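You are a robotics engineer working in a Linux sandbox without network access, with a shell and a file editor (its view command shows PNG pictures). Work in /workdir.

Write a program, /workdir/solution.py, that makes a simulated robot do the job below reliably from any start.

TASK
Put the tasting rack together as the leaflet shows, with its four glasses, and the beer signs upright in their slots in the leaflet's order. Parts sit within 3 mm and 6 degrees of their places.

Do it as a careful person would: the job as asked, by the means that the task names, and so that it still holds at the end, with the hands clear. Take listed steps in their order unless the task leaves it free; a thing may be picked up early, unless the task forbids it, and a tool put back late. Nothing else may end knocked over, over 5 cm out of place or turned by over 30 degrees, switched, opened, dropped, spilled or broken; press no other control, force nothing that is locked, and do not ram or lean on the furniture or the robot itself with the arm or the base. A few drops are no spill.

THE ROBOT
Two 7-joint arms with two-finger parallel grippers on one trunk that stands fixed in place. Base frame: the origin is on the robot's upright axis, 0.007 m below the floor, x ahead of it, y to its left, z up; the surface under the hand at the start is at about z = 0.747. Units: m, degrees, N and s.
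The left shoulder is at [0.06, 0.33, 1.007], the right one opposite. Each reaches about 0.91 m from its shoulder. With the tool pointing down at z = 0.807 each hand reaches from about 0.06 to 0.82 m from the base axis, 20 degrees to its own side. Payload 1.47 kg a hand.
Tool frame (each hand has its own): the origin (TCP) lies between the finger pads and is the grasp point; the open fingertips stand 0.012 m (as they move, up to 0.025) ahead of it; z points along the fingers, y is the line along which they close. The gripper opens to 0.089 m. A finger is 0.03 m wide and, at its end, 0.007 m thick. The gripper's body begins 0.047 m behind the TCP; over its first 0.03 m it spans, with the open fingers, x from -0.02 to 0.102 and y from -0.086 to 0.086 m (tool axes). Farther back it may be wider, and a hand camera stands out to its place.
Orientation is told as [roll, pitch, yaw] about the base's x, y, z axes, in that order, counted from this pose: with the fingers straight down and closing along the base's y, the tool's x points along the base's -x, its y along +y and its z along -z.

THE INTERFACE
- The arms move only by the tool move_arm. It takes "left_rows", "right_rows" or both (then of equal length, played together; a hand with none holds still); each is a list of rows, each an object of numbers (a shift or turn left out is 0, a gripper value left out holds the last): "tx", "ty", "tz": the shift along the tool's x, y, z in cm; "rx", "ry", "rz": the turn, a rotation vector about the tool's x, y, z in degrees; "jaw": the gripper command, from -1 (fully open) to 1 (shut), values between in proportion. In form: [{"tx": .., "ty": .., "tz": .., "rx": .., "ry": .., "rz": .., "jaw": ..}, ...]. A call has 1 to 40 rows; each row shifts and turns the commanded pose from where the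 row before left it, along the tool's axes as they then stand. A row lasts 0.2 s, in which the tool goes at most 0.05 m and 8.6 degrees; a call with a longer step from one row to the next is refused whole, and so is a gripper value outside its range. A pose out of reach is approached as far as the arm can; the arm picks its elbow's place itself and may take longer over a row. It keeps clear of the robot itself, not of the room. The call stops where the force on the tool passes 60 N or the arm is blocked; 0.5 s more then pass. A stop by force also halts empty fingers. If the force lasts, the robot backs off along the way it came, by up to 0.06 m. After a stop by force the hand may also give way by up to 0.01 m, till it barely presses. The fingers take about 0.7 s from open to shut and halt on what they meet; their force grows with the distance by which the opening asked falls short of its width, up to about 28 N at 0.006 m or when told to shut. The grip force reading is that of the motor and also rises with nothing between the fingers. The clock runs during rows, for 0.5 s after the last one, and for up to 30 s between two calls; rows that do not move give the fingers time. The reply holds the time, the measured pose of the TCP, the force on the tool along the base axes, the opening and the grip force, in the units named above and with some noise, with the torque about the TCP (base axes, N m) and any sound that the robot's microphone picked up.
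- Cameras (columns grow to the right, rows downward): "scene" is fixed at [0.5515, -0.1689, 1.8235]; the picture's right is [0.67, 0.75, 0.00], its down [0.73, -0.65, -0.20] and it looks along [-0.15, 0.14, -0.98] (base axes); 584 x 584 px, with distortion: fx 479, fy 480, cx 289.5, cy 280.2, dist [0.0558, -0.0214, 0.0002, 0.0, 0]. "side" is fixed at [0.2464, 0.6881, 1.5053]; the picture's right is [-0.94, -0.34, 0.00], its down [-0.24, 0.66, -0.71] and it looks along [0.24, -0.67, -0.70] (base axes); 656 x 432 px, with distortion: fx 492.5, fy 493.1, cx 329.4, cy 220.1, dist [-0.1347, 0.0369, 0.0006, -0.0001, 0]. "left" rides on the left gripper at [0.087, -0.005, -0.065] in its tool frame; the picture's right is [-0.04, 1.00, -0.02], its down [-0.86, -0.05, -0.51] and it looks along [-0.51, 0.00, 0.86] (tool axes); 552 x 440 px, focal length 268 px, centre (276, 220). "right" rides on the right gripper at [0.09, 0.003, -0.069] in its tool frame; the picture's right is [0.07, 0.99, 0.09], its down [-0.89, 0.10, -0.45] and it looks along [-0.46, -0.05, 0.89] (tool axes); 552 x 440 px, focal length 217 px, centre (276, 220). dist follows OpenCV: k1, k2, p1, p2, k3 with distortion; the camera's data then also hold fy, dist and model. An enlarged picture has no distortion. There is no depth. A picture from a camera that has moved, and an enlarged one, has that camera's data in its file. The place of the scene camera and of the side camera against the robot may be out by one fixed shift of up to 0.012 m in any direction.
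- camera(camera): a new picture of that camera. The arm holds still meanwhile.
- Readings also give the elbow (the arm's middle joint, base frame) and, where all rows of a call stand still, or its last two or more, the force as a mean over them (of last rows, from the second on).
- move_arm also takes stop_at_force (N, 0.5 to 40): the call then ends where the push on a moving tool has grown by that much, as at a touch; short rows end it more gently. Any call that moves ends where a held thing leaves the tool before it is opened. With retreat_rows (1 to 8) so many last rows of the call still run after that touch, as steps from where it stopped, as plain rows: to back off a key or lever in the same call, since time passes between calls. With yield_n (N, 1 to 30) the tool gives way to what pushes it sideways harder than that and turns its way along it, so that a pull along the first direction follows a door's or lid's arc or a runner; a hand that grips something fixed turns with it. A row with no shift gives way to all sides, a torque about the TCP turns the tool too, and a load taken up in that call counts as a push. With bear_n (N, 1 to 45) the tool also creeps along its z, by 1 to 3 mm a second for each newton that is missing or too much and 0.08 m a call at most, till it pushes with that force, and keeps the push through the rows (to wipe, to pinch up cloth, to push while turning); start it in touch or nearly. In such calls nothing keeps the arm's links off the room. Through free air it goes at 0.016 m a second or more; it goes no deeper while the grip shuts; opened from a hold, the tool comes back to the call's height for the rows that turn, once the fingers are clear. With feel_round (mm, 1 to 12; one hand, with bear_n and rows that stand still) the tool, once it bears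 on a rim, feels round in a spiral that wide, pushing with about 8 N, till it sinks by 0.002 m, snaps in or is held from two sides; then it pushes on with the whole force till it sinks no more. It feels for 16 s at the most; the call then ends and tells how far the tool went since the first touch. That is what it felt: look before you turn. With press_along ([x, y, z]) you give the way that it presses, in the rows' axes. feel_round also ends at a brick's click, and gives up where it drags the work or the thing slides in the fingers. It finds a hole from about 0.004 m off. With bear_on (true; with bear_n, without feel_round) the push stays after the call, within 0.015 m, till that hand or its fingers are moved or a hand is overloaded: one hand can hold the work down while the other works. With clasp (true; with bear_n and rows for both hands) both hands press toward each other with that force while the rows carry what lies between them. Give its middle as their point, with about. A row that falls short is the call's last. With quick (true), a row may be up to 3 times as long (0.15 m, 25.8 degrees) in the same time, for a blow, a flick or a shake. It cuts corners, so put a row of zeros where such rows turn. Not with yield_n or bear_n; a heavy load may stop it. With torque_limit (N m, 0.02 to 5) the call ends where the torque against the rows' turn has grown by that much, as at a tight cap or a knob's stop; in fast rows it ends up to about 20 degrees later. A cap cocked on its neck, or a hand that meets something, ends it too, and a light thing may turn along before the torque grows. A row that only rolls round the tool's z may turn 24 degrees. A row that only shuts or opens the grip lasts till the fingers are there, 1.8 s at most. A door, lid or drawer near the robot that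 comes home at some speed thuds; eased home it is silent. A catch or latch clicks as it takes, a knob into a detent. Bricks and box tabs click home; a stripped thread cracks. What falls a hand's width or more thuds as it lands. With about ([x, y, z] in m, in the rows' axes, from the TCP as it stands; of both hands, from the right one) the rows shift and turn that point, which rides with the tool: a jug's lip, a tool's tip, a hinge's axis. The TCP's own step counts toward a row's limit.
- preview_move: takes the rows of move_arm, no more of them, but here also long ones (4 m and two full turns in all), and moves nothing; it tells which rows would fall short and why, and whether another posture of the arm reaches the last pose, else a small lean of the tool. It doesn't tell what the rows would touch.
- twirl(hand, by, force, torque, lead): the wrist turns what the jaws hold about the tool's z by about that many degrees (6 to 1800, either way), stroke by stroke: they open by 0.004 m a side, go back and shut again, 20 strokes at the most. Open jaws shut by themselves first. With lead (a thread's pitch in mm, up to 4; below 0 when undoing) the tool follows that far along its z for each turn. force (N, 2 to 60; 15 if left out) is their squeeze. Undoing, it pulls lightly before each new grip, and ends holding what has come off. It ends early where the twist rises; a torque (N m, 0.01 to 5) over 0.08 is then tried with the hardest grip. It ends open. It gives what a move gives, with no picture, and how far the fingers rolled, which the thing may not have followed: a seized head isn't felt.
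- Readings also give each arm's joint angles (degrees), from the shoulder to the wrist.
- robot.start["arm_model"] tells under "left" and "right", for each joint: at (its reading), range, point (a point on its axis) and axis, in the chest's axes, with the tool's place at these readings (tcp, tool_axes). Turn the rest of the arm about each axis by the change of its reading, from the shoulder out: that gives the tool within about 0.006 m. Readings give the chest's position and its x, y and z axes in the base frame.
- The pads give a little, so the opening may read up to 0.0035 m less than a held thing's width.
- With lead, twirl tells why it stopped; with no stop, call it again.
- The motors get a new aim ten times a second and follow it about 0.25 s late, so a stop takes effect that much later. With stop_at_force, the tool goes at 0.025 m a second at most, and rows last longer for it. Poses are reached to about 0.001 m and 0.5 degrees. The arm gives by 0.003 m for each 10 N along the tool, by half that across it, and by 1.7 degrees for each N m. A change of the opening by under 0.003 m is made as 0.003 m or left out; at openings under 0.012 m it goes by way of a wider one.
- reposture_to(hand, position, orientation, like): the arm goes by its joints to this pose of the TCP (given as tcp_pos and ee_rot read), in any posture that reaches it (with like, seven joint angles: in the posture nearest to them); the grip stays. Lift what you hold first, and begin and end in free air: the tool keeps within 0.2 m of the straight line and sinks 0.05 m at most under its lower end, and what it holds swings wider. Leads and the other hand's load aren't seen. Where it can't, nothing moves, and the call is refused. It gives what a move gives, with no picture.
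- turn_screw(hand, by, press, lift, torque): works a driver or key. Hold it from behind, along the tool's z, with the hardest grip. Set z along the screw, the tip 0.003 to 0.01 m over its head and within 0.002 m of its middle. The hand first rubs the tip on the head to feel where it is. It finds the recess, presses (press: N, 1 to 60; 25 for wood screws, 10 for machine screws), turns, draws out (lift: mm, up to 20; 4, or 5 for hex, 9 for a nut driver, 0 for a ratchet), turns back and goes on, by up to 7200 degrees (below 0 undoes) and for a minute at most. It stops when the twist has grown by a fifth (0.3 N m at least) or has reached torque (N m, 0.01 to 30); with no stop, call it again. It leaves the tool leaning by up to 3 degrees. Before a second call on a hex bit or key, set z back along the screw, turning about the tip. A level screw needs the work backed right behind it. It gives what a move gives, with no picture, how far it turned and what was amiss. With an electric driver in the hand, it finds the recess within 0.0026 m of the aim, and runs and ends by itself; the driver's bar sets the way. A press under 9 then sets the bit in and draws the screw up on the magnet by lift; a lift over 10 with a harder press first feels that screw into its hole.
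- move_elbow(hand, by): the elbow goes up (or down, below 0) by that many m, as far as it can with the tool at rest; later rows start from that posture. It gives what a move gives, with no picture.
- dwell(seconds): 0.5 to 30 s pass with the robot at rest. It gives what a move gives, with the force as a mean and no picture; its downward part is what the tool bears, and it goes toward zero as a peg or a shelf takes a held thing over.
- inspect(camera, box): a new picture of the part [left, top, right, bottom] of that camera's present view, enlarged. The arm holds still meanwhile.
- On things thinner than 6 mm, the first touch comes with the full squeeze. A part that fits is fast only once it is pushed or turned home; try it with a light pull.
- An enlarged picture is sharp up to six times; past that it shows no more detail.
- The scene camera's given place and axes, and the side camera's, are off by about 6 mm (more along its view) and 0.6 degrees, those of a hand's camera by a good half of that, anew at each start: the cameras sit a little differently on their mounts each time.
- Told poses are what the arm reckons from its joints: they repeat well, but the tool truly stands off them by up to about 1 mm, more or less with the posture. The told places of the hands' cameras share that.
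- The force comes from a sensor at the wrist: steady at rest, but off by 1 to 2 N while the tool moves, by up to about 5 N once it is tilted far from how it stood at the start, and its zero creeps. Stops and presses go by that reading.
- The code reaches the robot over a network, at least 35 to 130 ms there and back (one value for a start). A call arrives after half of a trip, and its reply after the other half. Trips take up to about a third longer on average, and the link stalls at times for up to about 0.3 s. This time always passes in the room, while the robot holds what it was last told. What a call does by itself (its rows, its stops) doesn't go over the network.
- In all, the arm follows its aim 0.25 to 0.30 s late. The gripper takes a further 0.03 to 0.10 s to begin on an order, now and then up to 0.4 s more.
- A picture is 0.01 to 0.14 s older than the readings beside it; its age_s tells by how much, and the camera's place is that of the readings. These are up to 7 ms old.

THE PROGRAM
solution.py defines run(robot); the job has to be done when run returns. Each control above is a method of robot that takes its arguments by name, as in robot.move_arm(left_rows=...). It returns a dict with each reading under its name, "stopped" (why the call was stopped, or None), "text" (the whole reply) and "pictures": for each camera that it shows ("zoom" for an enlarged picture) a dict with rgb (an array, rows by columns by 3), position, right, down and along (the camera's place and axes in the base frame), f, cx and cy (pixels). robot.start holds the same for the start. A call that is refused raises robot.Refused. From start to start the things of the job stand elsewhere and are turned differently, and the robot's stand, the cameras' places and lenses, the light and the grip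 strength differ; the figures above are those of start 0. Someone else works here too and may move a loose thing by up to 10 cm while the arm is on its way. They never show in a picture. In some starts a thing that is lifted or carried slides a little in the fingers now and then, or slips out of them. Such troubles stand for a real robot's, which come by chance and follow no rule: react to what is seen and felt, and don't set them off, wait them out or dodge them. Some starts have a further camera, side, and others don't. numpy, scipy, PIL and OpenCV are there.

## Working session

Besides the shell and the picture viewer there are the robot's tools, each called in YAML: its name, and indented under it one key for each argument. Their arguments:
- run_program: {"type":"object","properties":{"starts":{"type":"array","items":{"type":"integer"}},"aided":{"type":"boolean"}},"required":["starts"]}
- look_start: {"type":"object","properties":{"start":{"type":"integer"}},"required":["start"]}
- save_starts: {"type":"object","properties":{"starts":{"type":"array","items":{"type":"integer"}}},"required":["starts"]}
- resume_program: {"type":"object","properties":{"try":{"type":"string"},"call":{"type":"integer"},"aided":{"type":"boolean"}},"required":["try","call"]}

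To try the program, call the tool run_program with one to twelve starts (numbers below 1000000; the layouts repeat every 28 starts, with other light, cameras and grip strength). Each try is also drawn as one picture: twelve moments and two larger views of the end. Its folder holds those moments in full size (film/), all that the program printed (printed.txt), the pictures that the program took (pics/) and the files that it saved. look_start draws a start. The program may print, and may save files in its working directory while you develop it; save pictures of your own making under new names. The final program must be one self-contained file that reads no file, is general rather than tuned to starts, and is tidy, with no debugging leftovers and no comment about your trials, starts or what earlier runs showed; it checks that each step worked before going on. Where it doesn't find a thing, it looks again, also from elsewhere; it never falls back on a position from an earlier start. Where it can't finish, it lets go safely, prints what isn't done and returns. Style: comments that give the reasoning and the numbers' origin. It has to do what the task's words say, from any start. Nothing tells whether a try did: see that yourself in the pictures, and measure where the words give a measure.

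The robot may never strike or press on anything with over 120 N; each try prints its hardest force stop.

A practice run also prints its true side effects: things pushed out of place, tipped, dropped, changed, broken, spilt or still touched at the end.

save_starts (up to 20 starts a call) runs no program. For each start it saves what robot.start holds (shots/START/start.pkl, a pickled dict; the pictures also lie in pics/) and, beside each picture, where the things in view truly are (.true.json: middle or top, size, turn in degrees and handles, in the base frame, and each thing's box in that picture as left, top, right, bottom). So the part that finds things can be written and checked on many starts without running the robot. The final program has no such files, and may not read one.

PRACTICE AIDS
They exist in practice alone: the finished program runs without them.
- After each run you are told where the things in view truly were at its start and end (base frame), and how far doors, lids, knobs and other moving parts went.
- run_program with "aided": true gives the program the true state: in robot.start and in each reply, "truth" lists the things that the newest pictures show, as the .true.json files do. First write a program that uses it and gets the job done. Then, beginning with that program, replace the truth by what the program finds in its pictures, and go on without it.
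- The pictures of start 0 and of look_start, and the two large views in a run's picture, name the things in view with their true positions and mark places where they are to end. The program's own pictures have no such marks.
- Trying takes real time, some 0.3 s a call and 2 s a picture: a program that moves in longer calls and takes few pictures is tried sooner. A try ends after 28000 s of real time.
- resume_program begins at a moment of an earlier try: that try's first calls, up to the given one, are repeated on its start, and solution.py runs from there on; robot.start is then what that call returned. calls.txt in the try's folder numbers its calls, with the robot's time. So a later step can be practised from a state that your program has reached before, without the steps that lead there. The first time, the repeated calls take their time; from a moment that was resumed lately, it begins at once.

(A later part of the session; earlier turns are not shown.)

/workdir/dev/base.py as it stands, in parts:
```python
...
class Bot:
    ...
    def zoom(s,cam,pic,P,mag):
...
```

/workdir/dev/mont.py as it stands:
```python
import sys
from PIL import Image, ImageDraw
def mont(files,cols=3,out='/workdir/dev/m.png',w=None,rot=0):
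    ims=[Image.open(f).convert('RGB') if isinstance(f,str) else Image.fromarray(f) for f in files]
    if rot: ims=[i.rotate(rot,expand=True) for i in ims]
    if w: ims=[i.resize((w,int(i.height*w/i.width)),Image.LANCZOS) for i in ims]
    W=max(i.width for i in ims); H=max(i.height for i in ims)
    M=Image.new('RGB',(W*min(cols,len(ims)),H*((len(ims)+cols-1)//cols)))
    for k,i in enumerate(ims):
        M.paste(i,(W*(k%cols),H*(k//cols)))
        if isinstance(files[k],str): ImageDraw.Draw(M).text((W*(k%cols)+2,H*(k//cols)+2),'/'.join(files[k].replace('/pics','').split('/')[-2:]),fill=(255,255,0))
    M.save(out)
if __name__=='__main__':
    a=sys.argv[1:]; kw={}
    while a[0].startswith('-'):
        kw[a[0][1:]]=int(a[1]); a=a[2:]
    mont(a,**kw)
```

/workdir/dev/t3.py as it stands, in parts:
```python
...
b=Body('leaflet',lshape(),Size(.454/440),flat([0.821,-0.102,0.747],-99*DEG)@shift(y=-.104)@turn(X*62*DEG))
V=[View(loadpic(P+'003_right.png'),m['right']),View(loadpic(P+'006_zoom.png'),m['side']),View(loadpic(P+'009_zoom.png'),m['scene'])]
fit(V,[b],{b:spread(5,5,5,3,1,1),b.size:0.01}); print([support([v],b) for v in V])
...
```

View /workdir/dev/m.png

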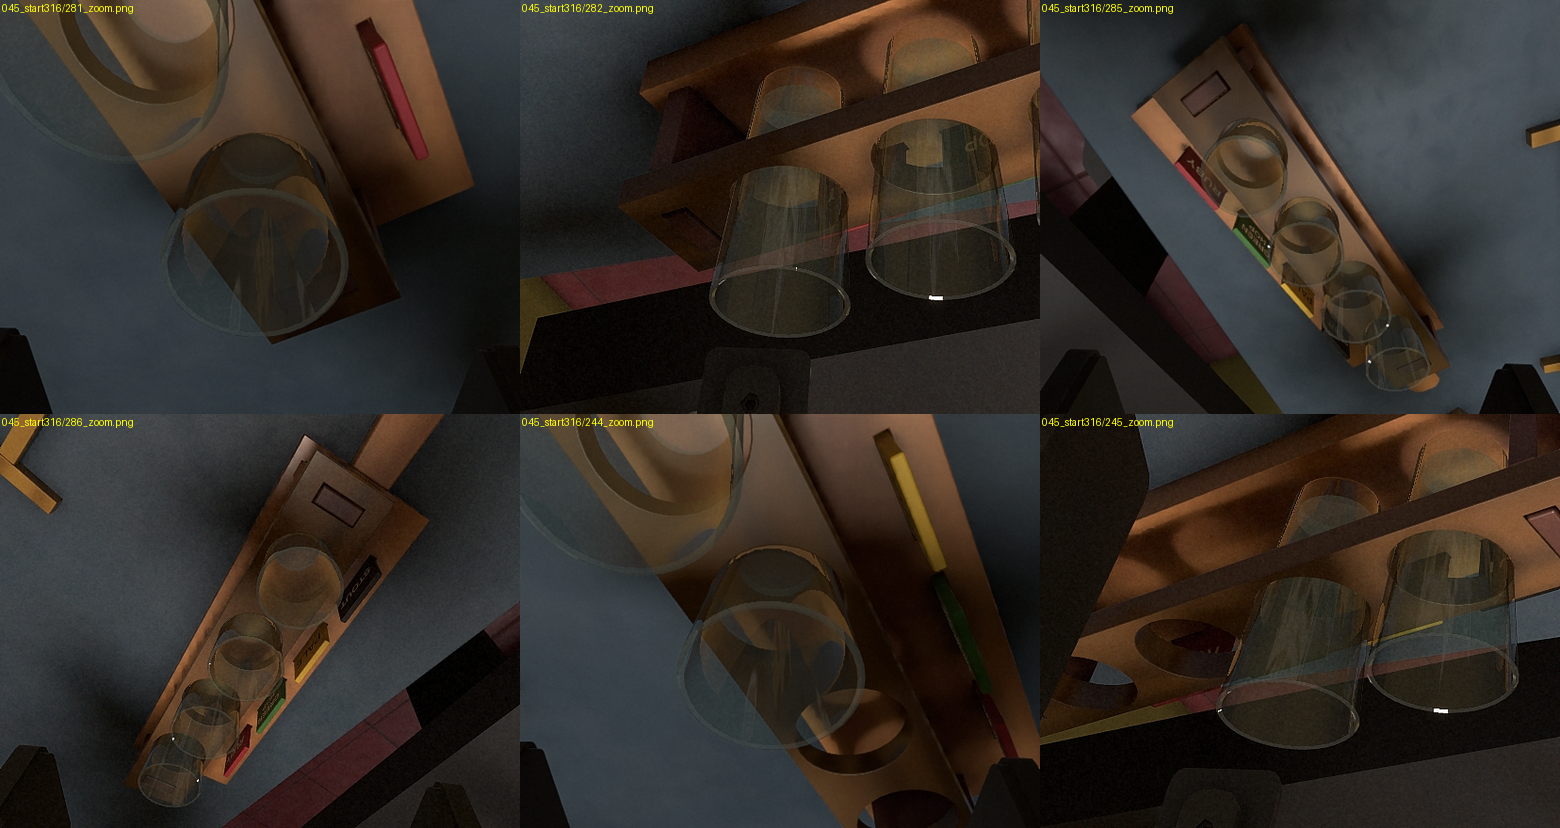

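run_program:
  starts: [1016,2027,3039,4051,5066,6074,7085,8096,9103,10119,11128,12146]

```text
start 1016: the program ran to its end; ended at 649 s after 310 calls; force stops 0; side effects: none; picture: runs/048_start1016/film.png
truly, at the start (base frame, m): tasting paddle middle [0.409, -0.033, 0.743], turned -84.0 degrees; rack upright middle [0.348, -0.466, 0.772], turned 110.0 degrees; rack upright middle [0.442, -0.431, 0.772], turned 110.0 degrees; glass rail middle [0.656, -0.203, 0.749], turned -79.0 degrees; tasting glass middle [0.432, 0.317, 0.781], turned 89.0 degrees; tasting glass middle [0.555, 0.243, 0.781], turned 21.0 degrees; tasting glass middle [0.607, 0.351, 0.781], turned 21.0 degrees; tasting glass middle [0.709, 0.165, 0.781], turned -105.0 degrees; red beer sign middle [0.343, -0.382, 0.764], turned 110.0 degrees; green beer sign middle [0.392, -0.364, 0.764], turned -70.0 degrees; yellow beer sign middle [0.294, -0.4, 0.764], turned -70.0 degrees; black beer sign middle [0.441, -0.347, 0.764], turned 110.0 degrees; wooden rest middle [0.619, -0.142, 0.741], turned -100.0 degrees; slotted block middle [0.38, -0.406, 0.743], turned -70.0 degrees
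truly, at the end (base frame, m): 
Looking again: the sign slipped out of the fingers.
The rack is complete.

start 2027: the program ran to its end; ended at 517 s after 282 calls; force stops 0; side effects: none; picture: runs/048_start2027/film.png
truly, at the start (base frame, m): tasting paddle middle [0.544, 0.017, 0.753], turned -103.0 degrees; rack upright middle [0.536, -0.321, 0.781], turned -96.0 degrees; rack upright middle [0.629, -0.333, 0.781], turned 82.0 degrees; glass rail middle [0.715, 0.045, 0.762], turned 61.0 degrees; tasting glass middle [0.749, 0.264, 0.788], turned 130.0 degrees; tasting glass middle [0.547, 0.347, 0.788], turned -112.0 degrees; tasting glass middle [0.46, 0.227, 0.788], turned 25.0 degrees; tasting glass middle [0.65, 0.394, 0.788], turned 5.0 degrees; red beer sign middle [0.616, -0.256, 0.773], turned -98.0 degrees; green beer sign middle [0.52, -0.243, 0.773], turned 82.0 degrees; yellow beer sign middle [0.568, -0.249, 0.773], turned 82.0 degrees; black beer sign middle [0.665, -0.262, 0.773], turned -98.0 degrees; slotted block middle [0.588, -0.285, 0.753], turned -98.0 degrees; wooden rest middle [0.691, 0.036, 0.751], turned -104.0 degrees
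truly, at the end (base frame, m): tasting paddle middle [0.545, 0.019, 0.753], turned -103.0 degrees; rack upright middle [0.604, 0.183, 0.781], turned -103.0 degrees; rack upright middle [0.541, -0.082, 0.781], turned 77.0 degrees; glass rail middle [0.573, 0.05, 0.805], turned 77.0 degrees; tasting glass middle [0.594, 0.14, 0.805], turned 117.0 degrees; tasting glass middle [0.566, 0.02, 0.805], turned -126.0 degrees; tasting glass middle [0.58, 0.079, 0.805], turned 12.0 degrees; tasting glass middle [0.552, -0.039, 0.805], turned -8.0 degrees; red beer sign middle [0.542, 0.153, 0.773], turned -103.0 degrees; green beer sign middle [0.528, 0.093, 0.773], turned 77.0 degrees; yellow beer sign middle [0.514, 0.033, 0.773], turned 76.0 degrees; black beer sign middle [0.5, -0.027, 0.773], turned -103.0 degrees; wooden rest middle [0.69, 0.036, 0.751], turned -104.0 degrees; slotted block middle [0.588, -0.285, 0.753], turned -98.0 degrees; rack leaflet middle [0.923, 0.045, 0.886], turned -96.0 degrees
Looking again: the paddle is not where it was.
The rack is complete.

start 3039: the program ran to its end; ended at 493 s after 256 calls; force stops 0; side effects: none; picture: runs/048_start3039/film.png
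truly, at the start (base frame, m): tasting paddle middle [0.513, 0.05, 0.756], turned -73.0 degrees; rack upright middle [0.618, -0.341, 0.787], turned 125.0 degrees; rack upright middle [0.705, -0.281, 0.787], turned 123.0 degrees; glass rail middle [0.615, 0.162, 0.766], turned -66.0 degrees; tasting glass middle [0.468, 0.463, 0.796], turned 164.0 degrees; tasting glass middle [0.357, 0.505, 0.796], turned -172.0 degrees; tasting glass middle [0.34, 0.232, 0.796], turned 98.0 degrees; tasting glass middle [0.553, 0.513, 0.796], turned -25.0 degrees; red beer sign middle [0.591, -0.257, 0.779], turned -55.0 degrees; green beer sign middle [0.681, -0.195, 0.779], turned -55.0 degrees; yellow beer sign middle [0.546, -0.289, 0.779], turned -55.0 degrees; black beer sign middle [0.636, -0.226, 0.779], turned -55.0 degrees; slotted block middle [0.634, -0.272, 0.756], turned -55.0 degrees; wooden rest middle [0.624, 0.153, 0.753], turned -82.0 degrees
truly, at the end (base frame, m): tasting paddle middle [0.513, 0.05, 0.756], turned -73.0 degrees; rack upright middle [0.475, 0.243, 0.787], turned 107.0 degrees; rack upright middle [0.567, -0.051, 0.787], turned 107.0 degrees; glass rail middle [0.521, 0.096, 0.814], turned -73.0 degrees; tasting glass middle [0.551, -0.004, 0.815], turned 152.0 degrees; tasting glass middle [0.49, 0.195, 0.815], turned 176.0 degrees; tasting glass middle [0.532, 0.063, 0.815], turned 85.0 degrees; tasting glass middle [0.51, 0.128, 0.815], turned -38.0 degrees; red beer sign middle [0.433, 0.179, 0.779], turned -72.0 degrees; green beer sign middle [0.454, 0.112, 0.779], turned -73.0 degrees; yellow beer sign middle [0.474, 0.046, 0.779], turned -73.0 degrees; black beer sign middle [0.496, -0.021, 0.779], turned -73.0 degrees; wooden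 rest middle [0.624, 0.153, 0.753], turned -81.0 degrees; slotted block middle [0.635, -0.273, 0.756], turned -56.0 degrees; rack leaflet middle [0.794, 0.282, 0.876], turned -90.0 degrees
Looking again: the paddle is not where it was.
The rack is complete.

start 4051: the program ran to its end; ended at 577 s after 287 calls; force stops 0; side effects: none; picture: runs/048_start4051/film.png
truly, at the start (base frame, m): tasting paddle middle [0.588, -0.055, 0.743], turned -70.0 degrees; rack upright middle [0.529, -0.417, 0.773], turned 94.0 degrees; rack upright middle [0.629, -0.414, 0.773], turned 92.0 degrees; glass rail middle [0.773, -0.034, 0.752], turned 84.0 degrees; tasting glass middle [0.559, 0.269, 0.781], turned 133.0 degrees; tasting glass middle [0.374, 0.237, 0.781], turned 55.0 degrees; tasting glass middle [0.435, 0.34, 0.781], turned -91.0 degrees; tasting glass middle [0.705, 0.212, 0.781], turned 115.0 degrees; red beer sign middle [0.498, -0.338, 0.765], turned -87.0 degrees; green beer sign middle [0.603, -0.334, 0.765], turned -88.0 degrees; yellow beer sign middle [0.55, -0.336, 0.765], turned 92.0 degrees; black beer sign middle [0.655, -0.333, 0.765], turned 92.0 degrees; slotted block middle [0.578, -0.371, 0.743], turned -88.0 degrees
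truly, at the end (base frame, m): tasting paddle middle [0.588, -0.055, 0.743], turned -70.0 degrees; rack upright middle [0.544, 0.128, 0.773], turned 110.0 degrees; rack upright middle [0.644, -0.148, 0.773], turned 110.0 degrees; glass rail middle [0.594, -0.01, 0.799], turned 110.0 degrees; tasting glass middle [0.627, -0.105, 0.799], turned -178.0 degrees; tasting glass middle [0.56, 0.082, 0.799], turned 45.0 degrees; tasting glass middle [0.583, 0.02, 0.799], turned -101.0 degrees; tasting glass middle [0.605, -0.042, 0.799], turned 105.0 degrees; red beer sign middle [0.507, 0.064, 0.765], turned -70.0 degrees; green beer sign middle [0.53, 0.002, 0.765], turned -70.0 degrees; yellow beer sign middle [0.552, -0.061, 0.765], turned 110.0 degrees; black beer sign middle [0.574, -0.122, 0.765], turned 110.0 degrees; wooden rest middle [0.739, -0.015, 0.74], turned -85.0 degrees; slotted block middle [0.577, -0.371, 0.743], turned -88.0 degrees; rack leaflet middle [0.942, -0.045, 0.862], turned -86.0 degrees
Looking again: the sign slipped out of the fingers.
The rack is complete.

start 5066: the program ran to its end; ended at 495 s after 247 calls; force stops 0; side effects: none; picture: runs/048_start5066/film.png
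truly, at the start (base frame, m): tasting paddle middle [0.422, 0.076, 0.753], turned -72.0 degrees; rack upright middle [0.557, -0.31, 0.783], turned 93.0 degrees; rack upright middle [0.662, -0.305, 0.783], turned 93.0 degrees; glass rail middle [0.632, 0.105, 0.761], turned 93.0 degrees; tasting glass middle [0.39, 0.389, 0.792], turned 76.0 degrees; tasting glass middle [0.318, 0.513, 0.792], turned -7.0 degrees; tasting glass middle [0.515, 0.396, 0.792], turned 28.0 degrees; tasting glass middle [0.455, 0.478, 0.792], turned -156.0 degrees; red beer sign middle [0.524, -0.228, 0.775], turned 93.0 degrees; green beer sign middle [0.578, -0.225, 0.775], turned 93.0 degrees; yellow beer sign middle [0.633, -0.222, 0.775], turned 93.0 degrees; black beer sign middle [0.687, -0.22, 0.775], turned 93.0 degrees; wooden rest middle [0.604, 0.073, 0.749], turned -80.0 degrees; slotted block middle [0.607, -0.26, 0.753], turned -87.0 degrees; rack leaflet middle [0.803, 0.131, 0.873], turned -79.0 degrees
truly, at the end (base frame, m): tasting paddle middle [0.422, 0.076, 0.753], turned -72.0 degrees; rack upright middle [0.381, 0.268, 0.783], turned 108.0 degrees; rack upright middle [0.478, -0.023, 0.783], turned 109.0 degrees; glass rail middle [0.429, 0.122, 0.81], turned 109.0 degrees; tasting glass middle [0.44, 0.089, 0.811], turned 65.0 degrees; tasting glass middle [0.396, 0.222, 0.811], turned -48.0 degrees; tasting glass middle [0.462, 0.023, 0.811], turned 17.0 degrees; tasting glass middle [0.419, 0.154, 0.811], turned -168.0 degrees; red beer sign middle [0.34, 0.203, 0.775], turned 109.0 degrees; green beer sign middle [0.362, 0.137, 0.775], turned 109.0 degrees; yellow beer sign middle [0.384, 0.071, 0.775], turned 108.0 degrees; black beer sign middle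 [0.406, 0.005, 0.775], turned 109.0 degrees; wooden rest middle [0.603, 0.073, 0.749], turned -80.0 degrees; rack leaflet middle [0.803, 0.131, 0.873], turned -79.0 degrees; slotted block middle [0.607, -0.26, 0.753], turned -87.0 degrees
The rack is complete.

start 6074: the program ran to its end; ended at 489 s after 248 calls; force stops 0; side effects: none; picture: runs/048_start6074/film.png
truly, at the start (base frame, m): tasting paddle middle [0.422, 0.076, 0.753], turned -72.0 degrees; rack upright middle [0.557, -0.31, 0.783], turned 93.0 degrees; rack upright middle [0.662, -0.305, 0.783], turned 93.0 degrees; glass rail middle [0.632, 0.105, 0.761], turned 93.0 degrees; tasting glass middle [0.39, 0.389, 0.792], turned 76.0 degrees; tasting glass middle [0.318, 0.513, 0.792], turned -7.0 degrees; tasting glass middle [0.515, 0.396, 0.792], turned 28.0 degrees; tasting glass middle [0.455, 0.478, 0.792], turned -156.0 degrees; red beer sign middle [0.524, -0.228, 0.775], turned 93.0 degrees; green beer sign middle [0.578, -0.225, 0.775], turned 93.0 degrees; yellow beer sign middle [0.633, -0.222, 0.775], turned 93.0 degrees; black beer sign middle [0.687, -0.22, 0.775], turned 93.0 degrees; slotted block middle [0.607, -0.26, 0.753], turned -87.0 degrees; wooden rest middle [0.604, 0.073, 0.749], turned -80.0 degrees; rack leaflet middle [0.803, 0.131, 0.873], turned -79.0 degrees
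truly, at the end (base frame, m): tasting paddle middle [0.422, 0.076, 0.753], turned -72.0 degrees; rack upright middle [0.38, 0.268, 0.783], turned 109.0 degrees; rack upright middle [0.478, -0.023, 0.783], turned 108.0 degrees; glass rail middle [0.429, 0.122, 0.81], turned 109.0 degrees; tasting glass middle [0.461, 0.023, 0.811], turned 65.0 degrees; tasting glass middle [0.418, 0.156, 0.811], turned 12.0 degrees; tasting glass middle [0.44, 0.09, 0.811], turned 17.0 degrees; tasting glass middle [0.397, 0.221, 0.811], turned -168.0 degrees; red beer sign middle [0.34, 0.203, 0.775], turned 109.0 degrees; green beer sign middle [0.362, 0.137, 0.775], turned 109.0 degrees; yellow beer sign middle [0.385, 0.071, 0.775], turned 109.0 degrees; black beer sign middle [0.406, 0.006, 0.775], turned 109.0 degrees; wooden rest middle [0.603, 0.073, 0.749], turned -80.0 degrees; rack leaflet middle [0.803, 0.131, 0.873], turned -79.0 degrees; slotted block middle [0.607, -0.26, 0.753], turned -87.0 degrees
The rack is complete.

start 7085: the program ran to its end; ended at 483 s after 245 calls; force stops 0; side effects: none; picture: runs/048_start7085/film.png
truly, at the start (base frame, m): tasting paddle middle [0.45, 0.063, 0.749], turned 81.0 degrees; rack upright middle [0.385, -0.348, 0.779], turned 86.0 degrees; rack upright middle [0.487, -0.355, 0.779], turned 86.0 degrees; glass rail middle [0.579, 0.124, 0.758], turned 107.0 degrees; tasting glass middle [0.287, 0.117, 0.787], turned -171.0 degrees; tasting glass middle [0.489, 0.472, 0.787], turned 28.0 degrees; tasting glass middle [0.391, 0.385, 0.787], turned 105.0 degrees; tasting glass middle [0.632, 0.335, 0.787], turned -2.0 degrees; red beer sign middle [0.416, -0.268, 0.771], turned 86.0 degrees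; green beer sign middle [0.363, -0.264, 0.771], turned 86.0 degrees; yellow beer sign middle [0.521, -0.276, 0.771], turned -94.0 degrees; black beer sign middle [0.468, -0.272, 0.771], turned -94.0 degrees; slotted block middle [0.439, -0.306, 0.749], turned -94.0 degrees; wooden rest middle [0.577, 0.102, 0.746], turned -99.0 degrees; rack leaflet middle [0.777, -0.02, 0.867], turned -85.0 degrees
truly, at the end (base frame, m): tasting paddle middle [0.451, 0.063, 0.749], turned 81.0 degrees; rack upright middle [0.4, -0.121, 0.779], turned 81.0 degrees; rack upright middle [0.449, 0.173, 0.779], turned 81.0 degrees; glass rail middle [0.424, 0.026, 0.805], turned 80.0 degrees; tasting glass middle [0.44, 0.125, 0.805], turned -180.0 degrees; tasting glass middle [0.408, -0.074, 0.805], turned 19.0 degrees; tasting glass middle [0.419, -0.008, 0.805], turned 97.0 degrees; tasting glass middle [0.43, 0.06, 0.805], turned -12.0 degrees; red beer sign middle [0.465, -0.082, 0.771], turned 81.0 degrees; green beer sign middle [0.475, -0.016, 0.771], turned 81.0 degrees; yellow beer sign middle [0.486, 0.051, 0.771], turned -99.0 degrees; black beer sign middle [0.497, 0.117, 0.771], turned -99.0 degrees; slotted block middle [0.439, -0.306, 0.749], turned -94.0 degrees; rack leaflet middle [0.777, -0.02, 0.867], turned -85.0 degrees; wooden rest middle [0.577, 0.102, 0.746], turned -99.0 degrees
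The rack is complete.

start 8096: the program ran to its end; ended at 550 s after 282 calls; force stops 0; side effects: none; picture: runs/048_start8096/film.png
truly, at the start (base frame, m): tasting paddle middle [0.5, 0.117, 0.755], turned -97.0 degrees; rack upright middle [0.426, -0.241, 0.784], turned 97.0 degrees; rack upright middle [0.523, -0.229, 0.784], turned 97.0 degrees; glass rail middle [0.666, -0.028, 0.765], turned 80.0 degrees; tasting glass middle [0.78, 0.4, 0.791], turned 33.0 degrees; tasting glass middle [0.421, 0.302, 0.791], turned 148.0 degrees; tasting glass middle [0.628, 0.244, 0.791], turned 103.0 degrees; tasting glass middle [0.649, 0.429, 0.791], turned 104.0 degrees; red beer sign middle [0.49, -0.155, 0.776], turned -83.0 degrees; green beer sign middle [0.541, -0.149, 0.776], turned -83.0 degrees; yellow beer sign middle [0.44, -0.161, 0.776], turned 97.0 degrees; black beer sign middle [0.39, -0.167, 0.776], turned 97.0 degrees; slotted block middle [0.469, -0.192, 0.755], turned -83.0 degrees; wooden rest middle [0.666, -0.028, 0.753], turned -100.0 degrees
truly, at the end (base frame, m): tasting paddle middle [0.5, 0.117, 0.755], turned -97.0 degrees; rack upright middle [0.543, 0.295, 0.784], turned 83.0 degrees; rack upright middle [0.507, 0.012, 0.784], turned 83.0 degrees; glass rail middle [0.525, 0.153, 0.809], turned 83.0 degrees; tasting glass middle [0.538, 0.25, 0.809], turned 85.0 degrees; tasting glass middle [0.528, 0.185, 0.809], turned 136.0 degrees; tasting glass middle [0.52, 0.121, 0.809], turned 96.0 degrees; tasting glass middle [0.512, 0.056, 0.809], turned 100.0 degrees; red beer sign middle [0.482, 0.255, 0.776], turned -98.0 degrees; green beer sign middle [0.474, 0.192, 0.776], turned -97.0 degrees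; yellow beer sign middle [0.467, 0.128, 0.776], turned 83.0 degrees; black beer sign middle [0.459, 0.064, 0.776], turned -97.0 degrees; wooden rest middle [0.666, -0.028, 0.753], turned -100.0 degrees; rack leaflet middle [0.853, 0.016, 0.871], turned -93.0 degrees; slotted block middle [0.469, -0.192, 0.755], turned -83.0 degrees
Looking again: the sign slipped out of the fingers.
The rack is complete.

start 9103: the program ran to its end; ended at 477 s after 251 calls; force stops 0; side effects: none; picture: runs/048_start9103/film.png
truly, at the start (base frame, m): tasting paddle middle [0.512, 0.086, 0.751], turned -100.0 degrees; rack upright middle [0.509, -0.377, 0.782], turned 100.0 degrees; rack upright middle [0.615, -0.359, 0.782], turned 100.0 degrees; glass rail middle [0.643, 0.06, 0.76], turned 82.0 degrees; tasting glass middle [0.47, 0.426, 0.79], turned -142.0 degrees; tasting glass middle [0.666, 0.393, 0.79], turned -121.0 degrees; tasting glass middle [0.799, 0.213, 0.79], turned 56.0 degrees; tasting glass middle [0.866, 0.368, 0.79], turned -154.0 degrees; yellow beer sign middle [0.63, -0.27, 0.773], turned 100.0 degrees; green beer sign middle [0.465, -0.298, 0.773], turned 100.0 degrees; red beer sign middle [0.52, -0.288, 0.773], turned -80.0 degrees; black beer sign middle [0.575, -0.279, 0.773], turned -80.0 degrees; slotted block middle [0.554, -0.321, 0.751], turned -80.0 degrees
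truly, at the end (base frame, m): tasting paddle middle [0.511, 0.086, 0.751], turned -100.0 degrees; rack upright middle [0.566, 0.279, 0.782], turned -100.0 degrees; rack upright middle [0.514, -0.03, 0.782], turned 80.0 degrees; glass rail middle [0.54, 0.125, 0.81], turned 80.0 degrees; tasting glass middle [0.523, 0.019, 0.81], turned -151.0 degrees; tasting glass middle [0.534, 0.089, 0.81], turned -130.0 degrees; tasting glass middle [0.558, 0.23, 0.81], turned 106.0 degrees; tasting glass middle [0.545, 0.161, 0.81], turned -73.0 degrees; yellow beer sign middle [0.498, 0.239, 0.773], turned -99.0 degrees; green beer sign middle [0.486, 0.17, 0.773], turned 80.0 degrees; red beer sign middle [0.475, 0.1, 0.773], turned -100.0 degrees; black beer sign middle [0.463, 0.03, 0.773], turned -100.0 degrees; wooden rest middle [0.654, 0.043, 0.747], turned -87.0 degrees; rack leaflet middle [0.861, -0.075, 0.885], turned -96.0 degrees
The rack is complete.

start 10119: the program ran to its end; ended at 467 s after 239 calls; force stops 0; side effects: none; picture: runs/048_start10119/film.png
truly, at the start (base frame, m): tasting paddle middle [0.544, 0.017, 0.753], turned -103.0 degrees; rack upright middle [0.536, -0.321, 0.781], turned -96.0 degrees; rack upright middle [0.629, -0.333, 0.781], turned 82.0 degrees; glass rail middle [0.715, 0.045, 0.762], turned 61.0 degrees; tasting glass middle [0.749, 0.264, 0.788], turned 130.0 degrees; tasting glass middle [0.547, 0.347, 0.788], turned -112.0 degrees; tasting glass middle [0.46, 0.227, 0.788], turned 25.0 degrees; tasting glass middle [0.65, 0.394, 0.788], turned 5.0 degrees; red beer sign middle [0.616, -0.256, 0.773], turned -98.0 degrees; green beer sign middle [0.52, -0.243, 0.773], turned 82.0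 degrees; yellow beer sign middle [0.568, -0.249, 0.773], turned 82.0 degrees; black beer sign middle [0.665, -0.262, 0.773], turned -98.0 degrees; slotted block middle [0.588, -0.285, 0.753], turned -98.0 degrees; wooden rest middle [0.691, 0.036, 0.751], turned -104.0 degrees
truly, at the end (base frame, m): tasting paddle middle [0.545, 0.018, 0.753], turned -103.0 degrees; rack upright middle [0.604, 0.183, 0.781], turned -103.0 degrees; rack upright middle [0.54, -0.083, 0.781], turned 77.0 degrees; glass rail middle [0.572, 0.05, 0.805], turned 77.0 degrees; tasting glass middle [0.579, 0.079, 0.805], turned 117.0 degrees; tasting glass middle [0.593, 0.139, 0.805], turned -126.0 degrees; tasting glass middle [0.551, -0.041, 0.805], turned 12.0 degrees; tasting glass middle [0.564, 0.019, 0.805], turned -8.0 degrees; red beer sign middle [0.542, 0.152, 0.773], turned -104.0 degrees; green beer sign middle [0.528, 0.093, 0.773], turned 76.0 degrees; yellow beer sign middle [0.514, 0.033, 0.773], turned 76.0 degrees; black beer sign middle [0.5, -0.028, 0.773], turned -104.0 degrees; wooden rest middle [0.69, 0.037, 0.751], turned -104.0 degrees; slotted block middle [0.588, -0.285, 0.753], turned -97.0 degrees; rack leaflet middle [0.923, 0.045, 0.886], turned -96.0 degrees
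The rack is complete.

start 11128: the program ran to its end; ended at 473 s after 254 calls; force stops 0; side effects: none; picture: runs/048_start11128/film.png
truly, at the start (base frame, m): tasting paddle middle [0.31, 0.119, 0.74], turned 84.0 degrees; rack upright middle [0.354, -0.365, 0.772], turned 64.0 degrees; rack upright middle [0.451, -0.412, 0.772], turned -117.0 degrees; glass rail middle [0.539, -0.023, 0.747], turned 70.0 degrees; tasting glass middle [0.456, 0.221, 0.78], turned 26.0 degrees; tasting glass middle [0.656, 0.403, 0.78], turned -105.0 degrees; tasting glass middle [0.554, 0.283, 0.78], turned 10.0 degrees; tasting glass middle [0.471, 0.352, 0.78], turned -100.0 degrees; red beer sign middle [0.364, -0.274, 0.763], turned 64.0 degrees; green beer sign middle [0.465, -0.323, 0.763], turned -116.0 degrees; yellow beer sign middle [0.516, -0.347, 0.763], turned -116.0 degrees; black beer sign middle [0.414, -0.298, 0.763], turned 64.0 degrees; wooden rest middle [0.564, 0.045, 0.736], turned -91.0 degrees; slotted block middle [0.423, -0.345, 0.74], turned -116.0 degrees; rack leaflet middle [0.731, -0.08, 0.857], turned -95.0 degrees
truly, at the end (base frame, m): tasting paddle middle [0.31, 0.12, 0.74], turned 84.0 degrees; rack upright middle [0.268, -0.078, 0.772], turned 84.0 degrees; rack upright middle [0.302, 0.236, 0.772], turned -96.0 degrees; glass rail middle [0.285, 0.079, 0.8], turned 84.0 degrees; tasting glass middle [0.296, 0.185, 0.8], turned 20.0 degrees; tasting glass middle [0.289, 0.113, 0.8], turned -111.0 degrees; tasting glass middle [0.279, 0.043, 0.8], turned 3.0 degrees; tasting glass middle [0.272, -0.028, 0.8], turned -106.0 degrees; red beer sign middle [0.333, -0.034, 0.763], turned 83.0 degrees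; green beer sign middle [0.341, 0.037, 0.763], turned -96.0 degrees; yellow beer sign middle [0.349, 0.108, 0.763], turned -96.0 degrees; black beer sign middle [0.356, 0.179, 0.763], turned 84.0 degrees; wooden rest middle [0.564, 0.045, 0.736], turned -91.0 degrees; slotted block middle [0.423, -0.345, 0.74], turned -116.0 degrees; rack leaflet middle [0.731, -0.08, 0.857], turned -95.0 degrees
The rack is complete.

start 12146: the program ran to its end; ended at 470 s after 246 calls; force stops 0; side effects: none; picture: runs/048_start12146/film.png
truly, at the start (base frame, m): tasting paddle middle [0.402, 0.115, 0.744], turned 110.0 degrees; rack upright middle [0.53, -0.291, 0.774], turned 99.0 degrees; rack upright middle [0.633, -0.276, 0.774], turned 99.0 degrees; glass rail middle [0.541, 0.167, 0.752], turned 106.0 degrees; tasting glass middle [0.394, 0.56, 0.783], turned 147.0 degrees; tasting glass middle [0.47, 0.443, 0.783], turned -72.0 degrees; tasting glass middle [0.328, 0.41, 0.783], turned -44.0 degrees; tasting glass middle [0.63, 0.428, 0.783], turned 170.0 degrees; red beer sign middle [0.649, -0.189, 0.766], turned 99.0 degrees; green beer sign middle [0.596, -0.197, 0.766], turned 99.0 degrees; yellow beer sign middle [0.542, -0.205, 0.766], turned -82.0 degrees; black beer sign middle [0.488, -0.213, 0.766], turned -81.0 degrees; wooden rest middle [0.562, 0.165, 0.74], turned -66.0 degrees; slotted block middle [0.574, -0.237, 0.744], turned -81.0 degrees
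truly, at the end (base frame, m): tasting paddle middle [0.403, 0.115, 0.744], turned 110.0 degrees; rack upright middle [0.451, -0.074, 0.774], turned 110.0 degrees; rack upright middle [0.345, 0.212, 0.774], turned 111.0 degrees; glass rail middle [0.398, 0.069, 0.801], turned 110.0 degrees; tasting glass middle [0.435, -0.028, 0.802], turned 138.0 degrees; tasting glass middle [0.385, 0.1, 0.802], turned -81.0 degrees; tasting glass middle [0.362, 0.166, 0.802], turned -54.0 degrees; tasting glass middle [0.41, 0.036, 0.802], turned 160.0 degrees; red beer sign middle [0.489, -0.008, 0.766], turned 110.0 degrees; green beer sign middle [0.465, 0.058, 0.766], turned 110.0 degrees; yellow beer sign middle [0.441, 0.122, 0.766], turned -69.0 degrees; black beer sign middle [0.417, 0.186, 0.766], turned -69.0 degrees; wooden rest middle [0.562, 0.165, 0.74], turned -66.0 degrees; slotted block middle [0.574, -0.237, 0.744], turned -81.0 degrees; rack leaflet middle [0.834, 0.076, 0.868], turned -88.0 degrees
The rack is complete.
```

```bash
cd /workdir && python3 dev/endcheck.py <<'E'
2027|545 19 -103|604 183 -103 541 -82 77|573 50 77|594 140 566 20 580 79 552 -39|r 542 153 -103 g 528 93 77 y 514 33 76 b 500 -27 -103
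3039|513 50 -73|475 243 107 567 -51 107|521 96 -73|551 -4 490 195 532 63 510 128|r 433 179 -72 g 454 112 -73 y 474 46 -73 b 496 -21 -73
4051|588 -55 -70|544 128 110 644 -148 110|594 -10 110|627 -105 560 82 583 20 605 -42|r 507 64 -70 g 530 2 -70 y 552 -61 110 b 574 -122 110
5066|422 76 -72|381 268 108 478 -23 109|429 122 109|440 89 396 222 462 23 419 154|r 340 203 109 g 362 137 109 y 384 71 108 b 406 5 109
6074|422 76 -72|380 268 109 478 -23 108|429 122 109|461 23 418 156 440 90 397 221|r 340 203 109 g 362 137 109 y 385 71 109 b 406 6 109
7085|451 63 81|400 -121 81 449 173 81|424 26 80|440 125 408 -74 419 -8 430 60|r 465 -82 81 g 475 -16 81 y 486 51 -99 b 497 117 -99
8096|500 117 -97|543 295 83 507 12 83|525 153 83|538 250 528 185 520 121 512 56|r 482 255 -98 g 474 192 -97 y 467 128 83 b 459 64 -97
9103|511 86 -100|566 279 -100 514 -30 80|540 125 80|523 19 534 89 558 230 545 161|y 498 239 -99 g 486 170 80 r 475 100 -100 b 463 30 -100
10119|545 18 -103|604 183 -103 540 -83 77|572 50 77|579 79 593 139 551 -41 564 19|r 542 152 -104 g 528 93 76 y 514 33 76 b 500 -28 -104
11128|310 120 84|268 -78 84 302 236 -96|285 79 84|296 185 289 113 279 43 272 -28|r 333 -34 83 g 341 37 -96 y 349 108 -96 b 356 179 84
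12146|403 115 110|451 -74 110 345 212 111|398 69 110|435 -28 385 100 362 166 410 36|r 489 -8 110 g 465 58 110 y 441 122 -69 b 417 186 -69
E
grep VERDICT runs/*_start{8,36,64,92,288}/log.txt 2>/dev/null | cut -c1-170
for s in 2027 3039; do ls runs/048_start$s/pics/*.png | sed 's/.*\///' | tr '\n' ' ' | sed 's/_zoom.png//g'; echo; done
python3 dev/mont.py -cols 3 -w 552 $(for k in 1 2; do for s in 1016 4051 8096; do ls runs/048_start$s/pics/*zoom.png | tail -$k | head -1; done; done)
```

```text
2027 max off 2.0 mm, 1 deg from handle: bygr layout 11
3039 max off 1.5 mm, 1 deg from handle: bygr layout 15
4051 max off 1.3 mm, 0 deg from handle: bygr layout 19
5066 max off 1.7 mm, 1 deg from handle: bygr layout 26
6074 max off 1.1 mm, 1 deg from handle: bygr layout 26
7085 max off 1.1 mm, 1 deg from handle: bygr layout 1
8096 max off 1.6 mm, 1 deg from handle: bygr layout 4
9103 max off 1.5 mm, 1 deg from handle: brgy layout 3
10119 max off 1.1 mm, 1 deg from handle: bygr layout 11
11128 max off 2.4 mm, 1 deg from handle: bygr layout 12
12146 max off 1.4 mm, 1 deg from handle: bygr layout 22
runs/016_start8/log.txt: 801  2551 VERDICT BAD ygrr u[(5.3), (3.2)] r[(0.8)] s[(2.5), (1.3), (2.3), (67.2)] g[(3.6), (1.4), (2.2), (4.6)]
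runs/017_start8/log.txt: 243   431 VERDICT OK bygr u[(0.6), (0.6)] r[(0.9)] s[(1.0), (1.2), (1.0), (1.2)] g[(1.8), (1.8), (1.4), (2.1)]
runs/021_start64/log.txt: 114   197 VERDICT BAD bbbg u[(403.2), (445.5)] r[(334.8)] s[(304.3), (285.9), (276.9), (275.6)] g[(266.3), (306.1), (349.6), (395.7)]
runs/026_start64/log.txt: 264   466 VERDICT OK bygr u[(0.5), (0.5)] r[(0.9)] s[(0.9), (0.2), (0.4), (0.8)] g[(1.5), (1.3), (1.3), (1.6)]
runs/030_start92/log.txt: 293   510 VERDICT OK bygr u[(0.4), (0.4)] r[(1.0)] s[(1.3), (1.9), (0.3), (0.9)] g[(2.6), (2.5), (2.7), (2.2)]
runs/035_start288/log.txt:1070  2316 VERDICT no truth
runs/038_start288/log.txt: 302   590 VERDICT no truth
runs/039_start288/log.txt: 287   582 VERDICT BAD bygr u[(0.3), (0.3)] r[(0.6)] s[(0.3), (1.1), (0.5), (1.0)] g[(353.0), (295.0), (241.0), (194.6)]
runs/040_start288/log.txt: 969  2020 VERDICT BAD bygr u[(0.4), (0.4)] r[(0.6)] s[(1.0), (0.4), (0.8), (0.4)] g[(328.3), (276.9), (233.0), (187.8)]
runs/042_start288/log.txt: 548  1077 VERDICT no truth
000_left.png 000_right.png 000_scene.png 000_side.png 009 012 014 017 021 023 026 028 032_left.png 034_right.png 035_scene.png 038 039 040 041 044 045_left.png 046_right.png 047_scene.png 048 049 050_left.png 051_right.png 052_scene.png 054 055 057_left.png 058_right.png 059_scene.png 061 064 065_left.png 066_right.png 067_scene.png 068 069 074 082 083 090 091 096 103 105 112 113 118 119 126 127 134 135 137_left.png 138_scene.png 141 149 150 156 157 161 162 169 170 177 178 181 182 189 190 197 198 200 201 210 211 218 219 225 233 234 240 241 244 250 251 258 259 261 268 269 277_left.png 278_scene.png 280 281 284 291 292 298 299 302 309 310 316 317 321 322 
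000_left.png 000_right.png 000_scene.png 000_side.png 006 010 012 015 017 020 025 030 032_left.png 035_right.png 036_scene.png 040 041 042 043 046 047_left.png 048_right.png 049_scene.png 050 051 056 064 065 072 073 080 089 090 097 098 102 109 110 117 118 122_left.png 123_scene.png 127 128 136 137 143 144 147 154 155 161 162 163_left.png 164_scene.png 171 172 173 174 175 178 179 187 188 195 196 199 200 207 208 214 215 219 225 226 233 234 237 244 245 251 252 256 262 263 270 271 274 281 282 288 289 292 293 
```

View /workdir/dev/m.png

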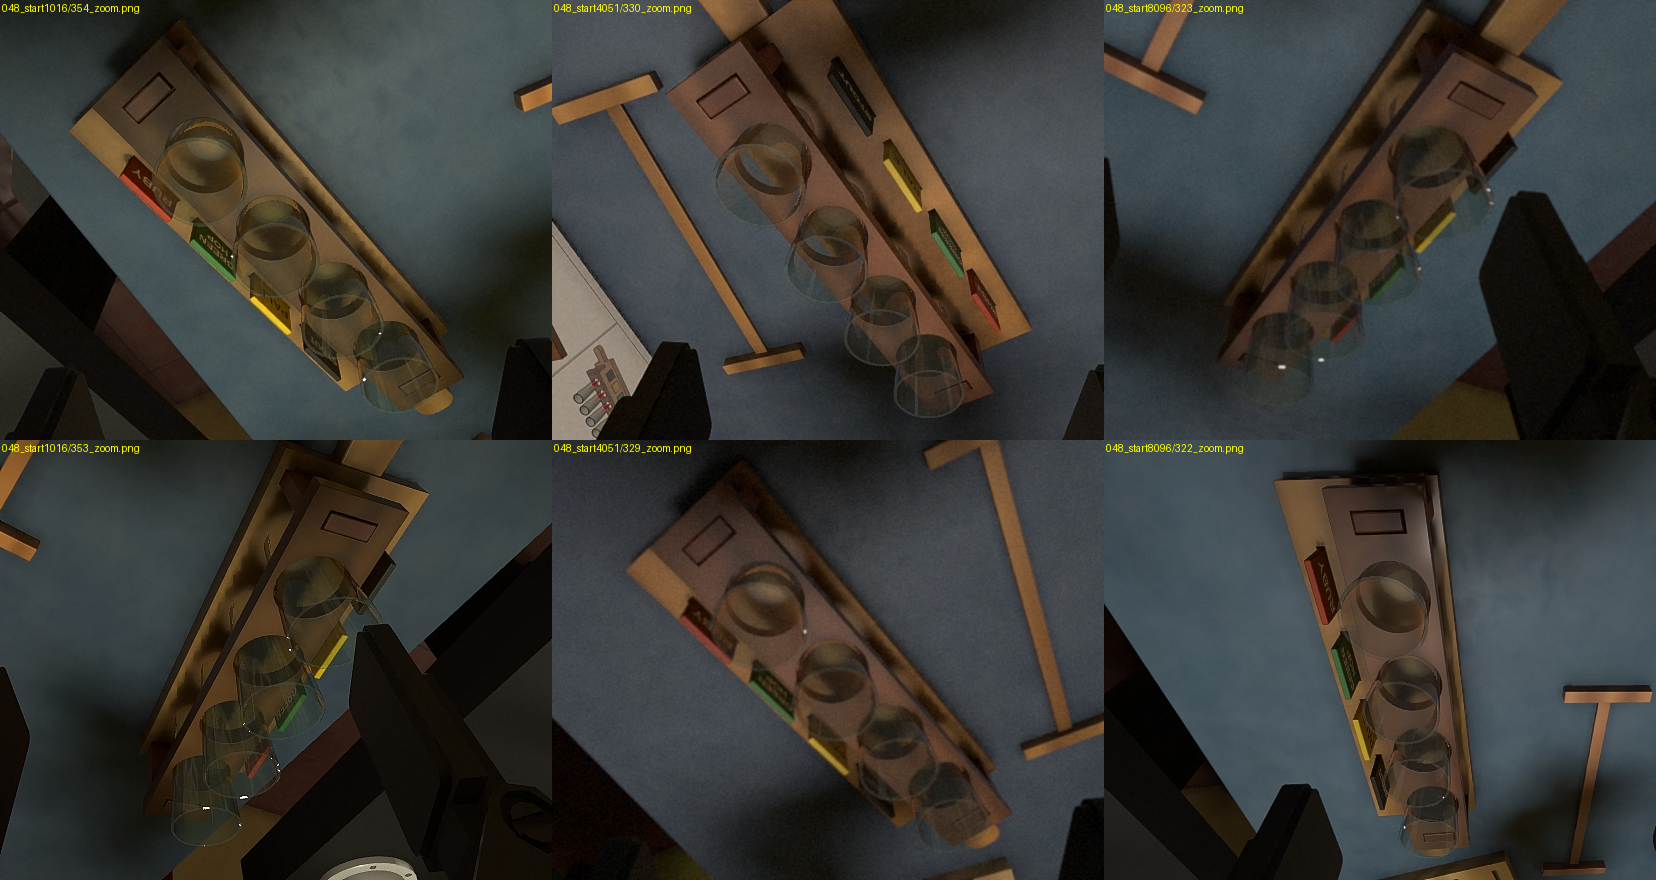

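```bash
cd /workdir && cat runs/048_start4051/pics/330_zoom.json | head -c 600; echo; cat > dev/faces.py <<'E'
import json,glob,numpy as np,cv2
R={'048_start4051':[(507,64,765,-70),(530,2,765,-70),(552,-61,765,110),(574,-122,765,110)],
   '048_start8096':[(482,255,776,-98),(474,192,776,-97),(467,128,776,83),(459,64,776,-97)],
   '043_start293':[(463,307,760,89),(462,240,760,89),(461,175,760,89),(459,108,760,-91)]}
a=np.radians(-84);k=.97
R['048_start1016']=[(409+k*((x-41)*np.cos(a)+37*np.sin(a)),-33+k*((x-41)*np.sin(a)-37*np.cos(a)),764,-84) for x in(-102,-34,34,102)]
rows=[]
for run,S in R.items():
    F=sorted(glob.glob(f'runs/{run}/pics/*zoom.png'))[-25:];row=[]
    for x,y,z,yaw in S:
        c=np.array([x,y,z])/1e3;out=[]
        for f in F:
            j=json.load(open(f[:-3]+'json'));p=np.array(j['position']);M=np.array([j['right'],j['down'],j['along']])
            u=np.array([np.cos(np.radians(yaw)),np.sin(np.radians(yaw)),0])
            if np.cross(u,[0,0,1])@(p-c)<0:u=-u
            P=np.array([c+.03*(s*u+t*np.array([0,0,1])) for s,t in((-1,1),(1,1),(1,-1),(-1,-1))]);q=(P-p)@M.T
            if q[:,2].min()<.03:continue
            px=np.float32(q[:,:2]/q[:,2:]*j['f']+[j['cx'],j['cy']]);im=cv2.imread(f)
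            w=cv2.warpPerspective(im,cv2.getPerspectiveTransform(px,np.float32([[0,0],[160,0],[160,160],[0,160]])),(160,160),flags=cv2.INTER_CUBIC)
            if (w.sum(2)==0)[40:120,20:140].mean()>.2:continue
            out.append((cv2.contourArea(px),np.uint8(np.clip(w*(220/np.percentile(w,99)),0,255))))
        out.sort(key=lambda o:-o[0]);o=[w for _,w in out[:4]]+[np.zeros((160,160,3),np.uint8)]*4
        row.append(np.vstack([np.hstack(o[:2]),np.hstack(o[2:4])]))
    rows.append(np.hstack(row))
cv2.imwrite('dev/m2.png',np.vstack(rows))
E
python3 dev/faces.py; python3 dev/mont.py -cols 4 -w 420 runs/048_start2027/pics/{268,269}_zoom.png runs/048_start3039/pics/{161,162}_zoom.png
```

```text
{"position": [0.5257, -0.2149, 1.1005], "right": [-0.9767, 0.213, -0.0284], "down": [0.1607, 0.8119, 0.5612], "along": [0.1426, 0.5437, -0.8271], "f": 514.4, "cx": 326.4, "cy": 251.1, "age_s": 0.047}
```

View /workdir/dev/m2.png

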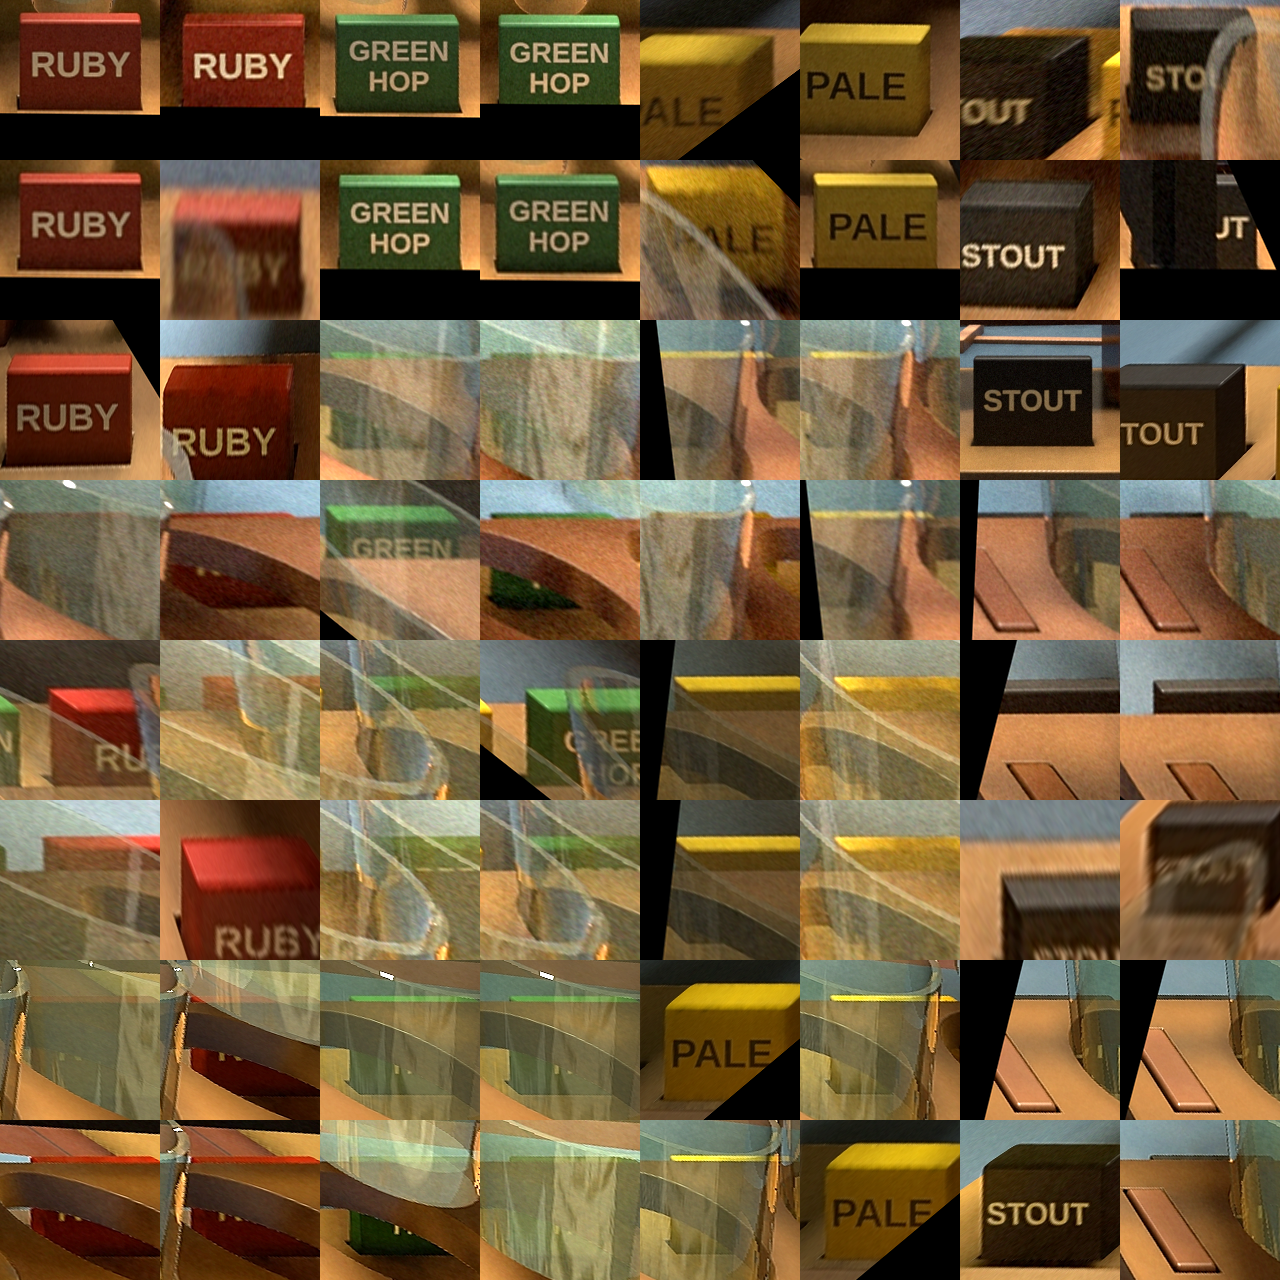

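View /workdir/dev/m.png

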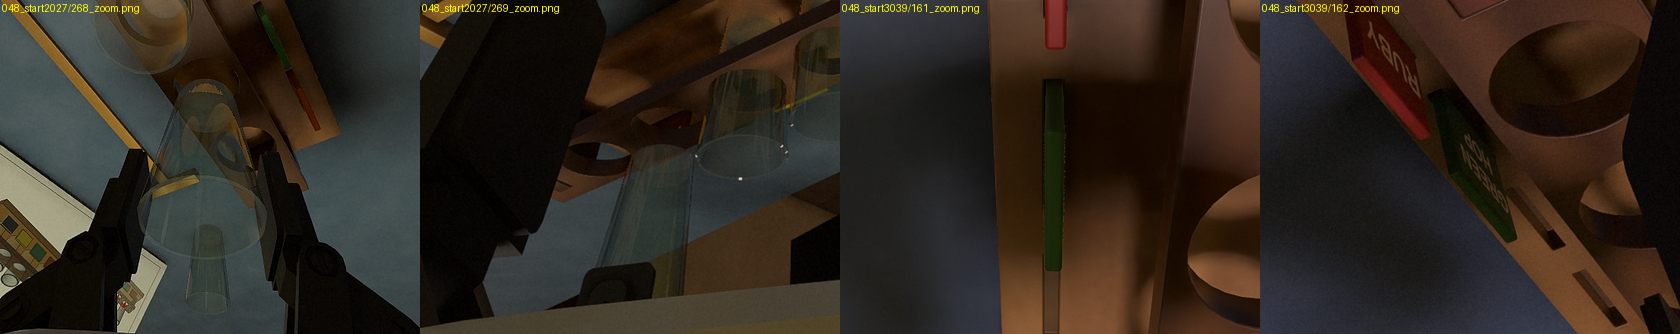

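```bash
cd /workdir && sed -e "s/\[-25:\]/[-2:-1]/" -e "s/^rows=\[\]/rows=[];R={'048_start8096':R['048_start8096']}/" dev/faces.py | python3 - ; cmp solution.py runs/048_start12146/solution.py && cmp solution.py runs/043_start292/solution.py && echo "solution.py is the tested version"; echo tries with slips: $(grep -l slipped runs/04[3458]_*/printed.txt | wc -l); cat runs/04[3458]_*/printed.txt | sort | uniq -c
```

```text
solution.py is the tested version
tries with slips: 8
     11 Looking again: the glass is not where it should be.
      3 Looking again: the paddle is not where it was.
      1 Looking again: the rail did not come up.
      1 Looking again: the rail is not where it should be.
      1 Looking again: the rail slipped out of the fingers.
      2 Looking again: the sign did not come up.
      1 Looking again: the sign is not where it should be.
      9 Looking again: the sign slipped out of the fingers.
      4 Looking again: the upright slipped out of the fingers.
     48 The rack is complete.
```

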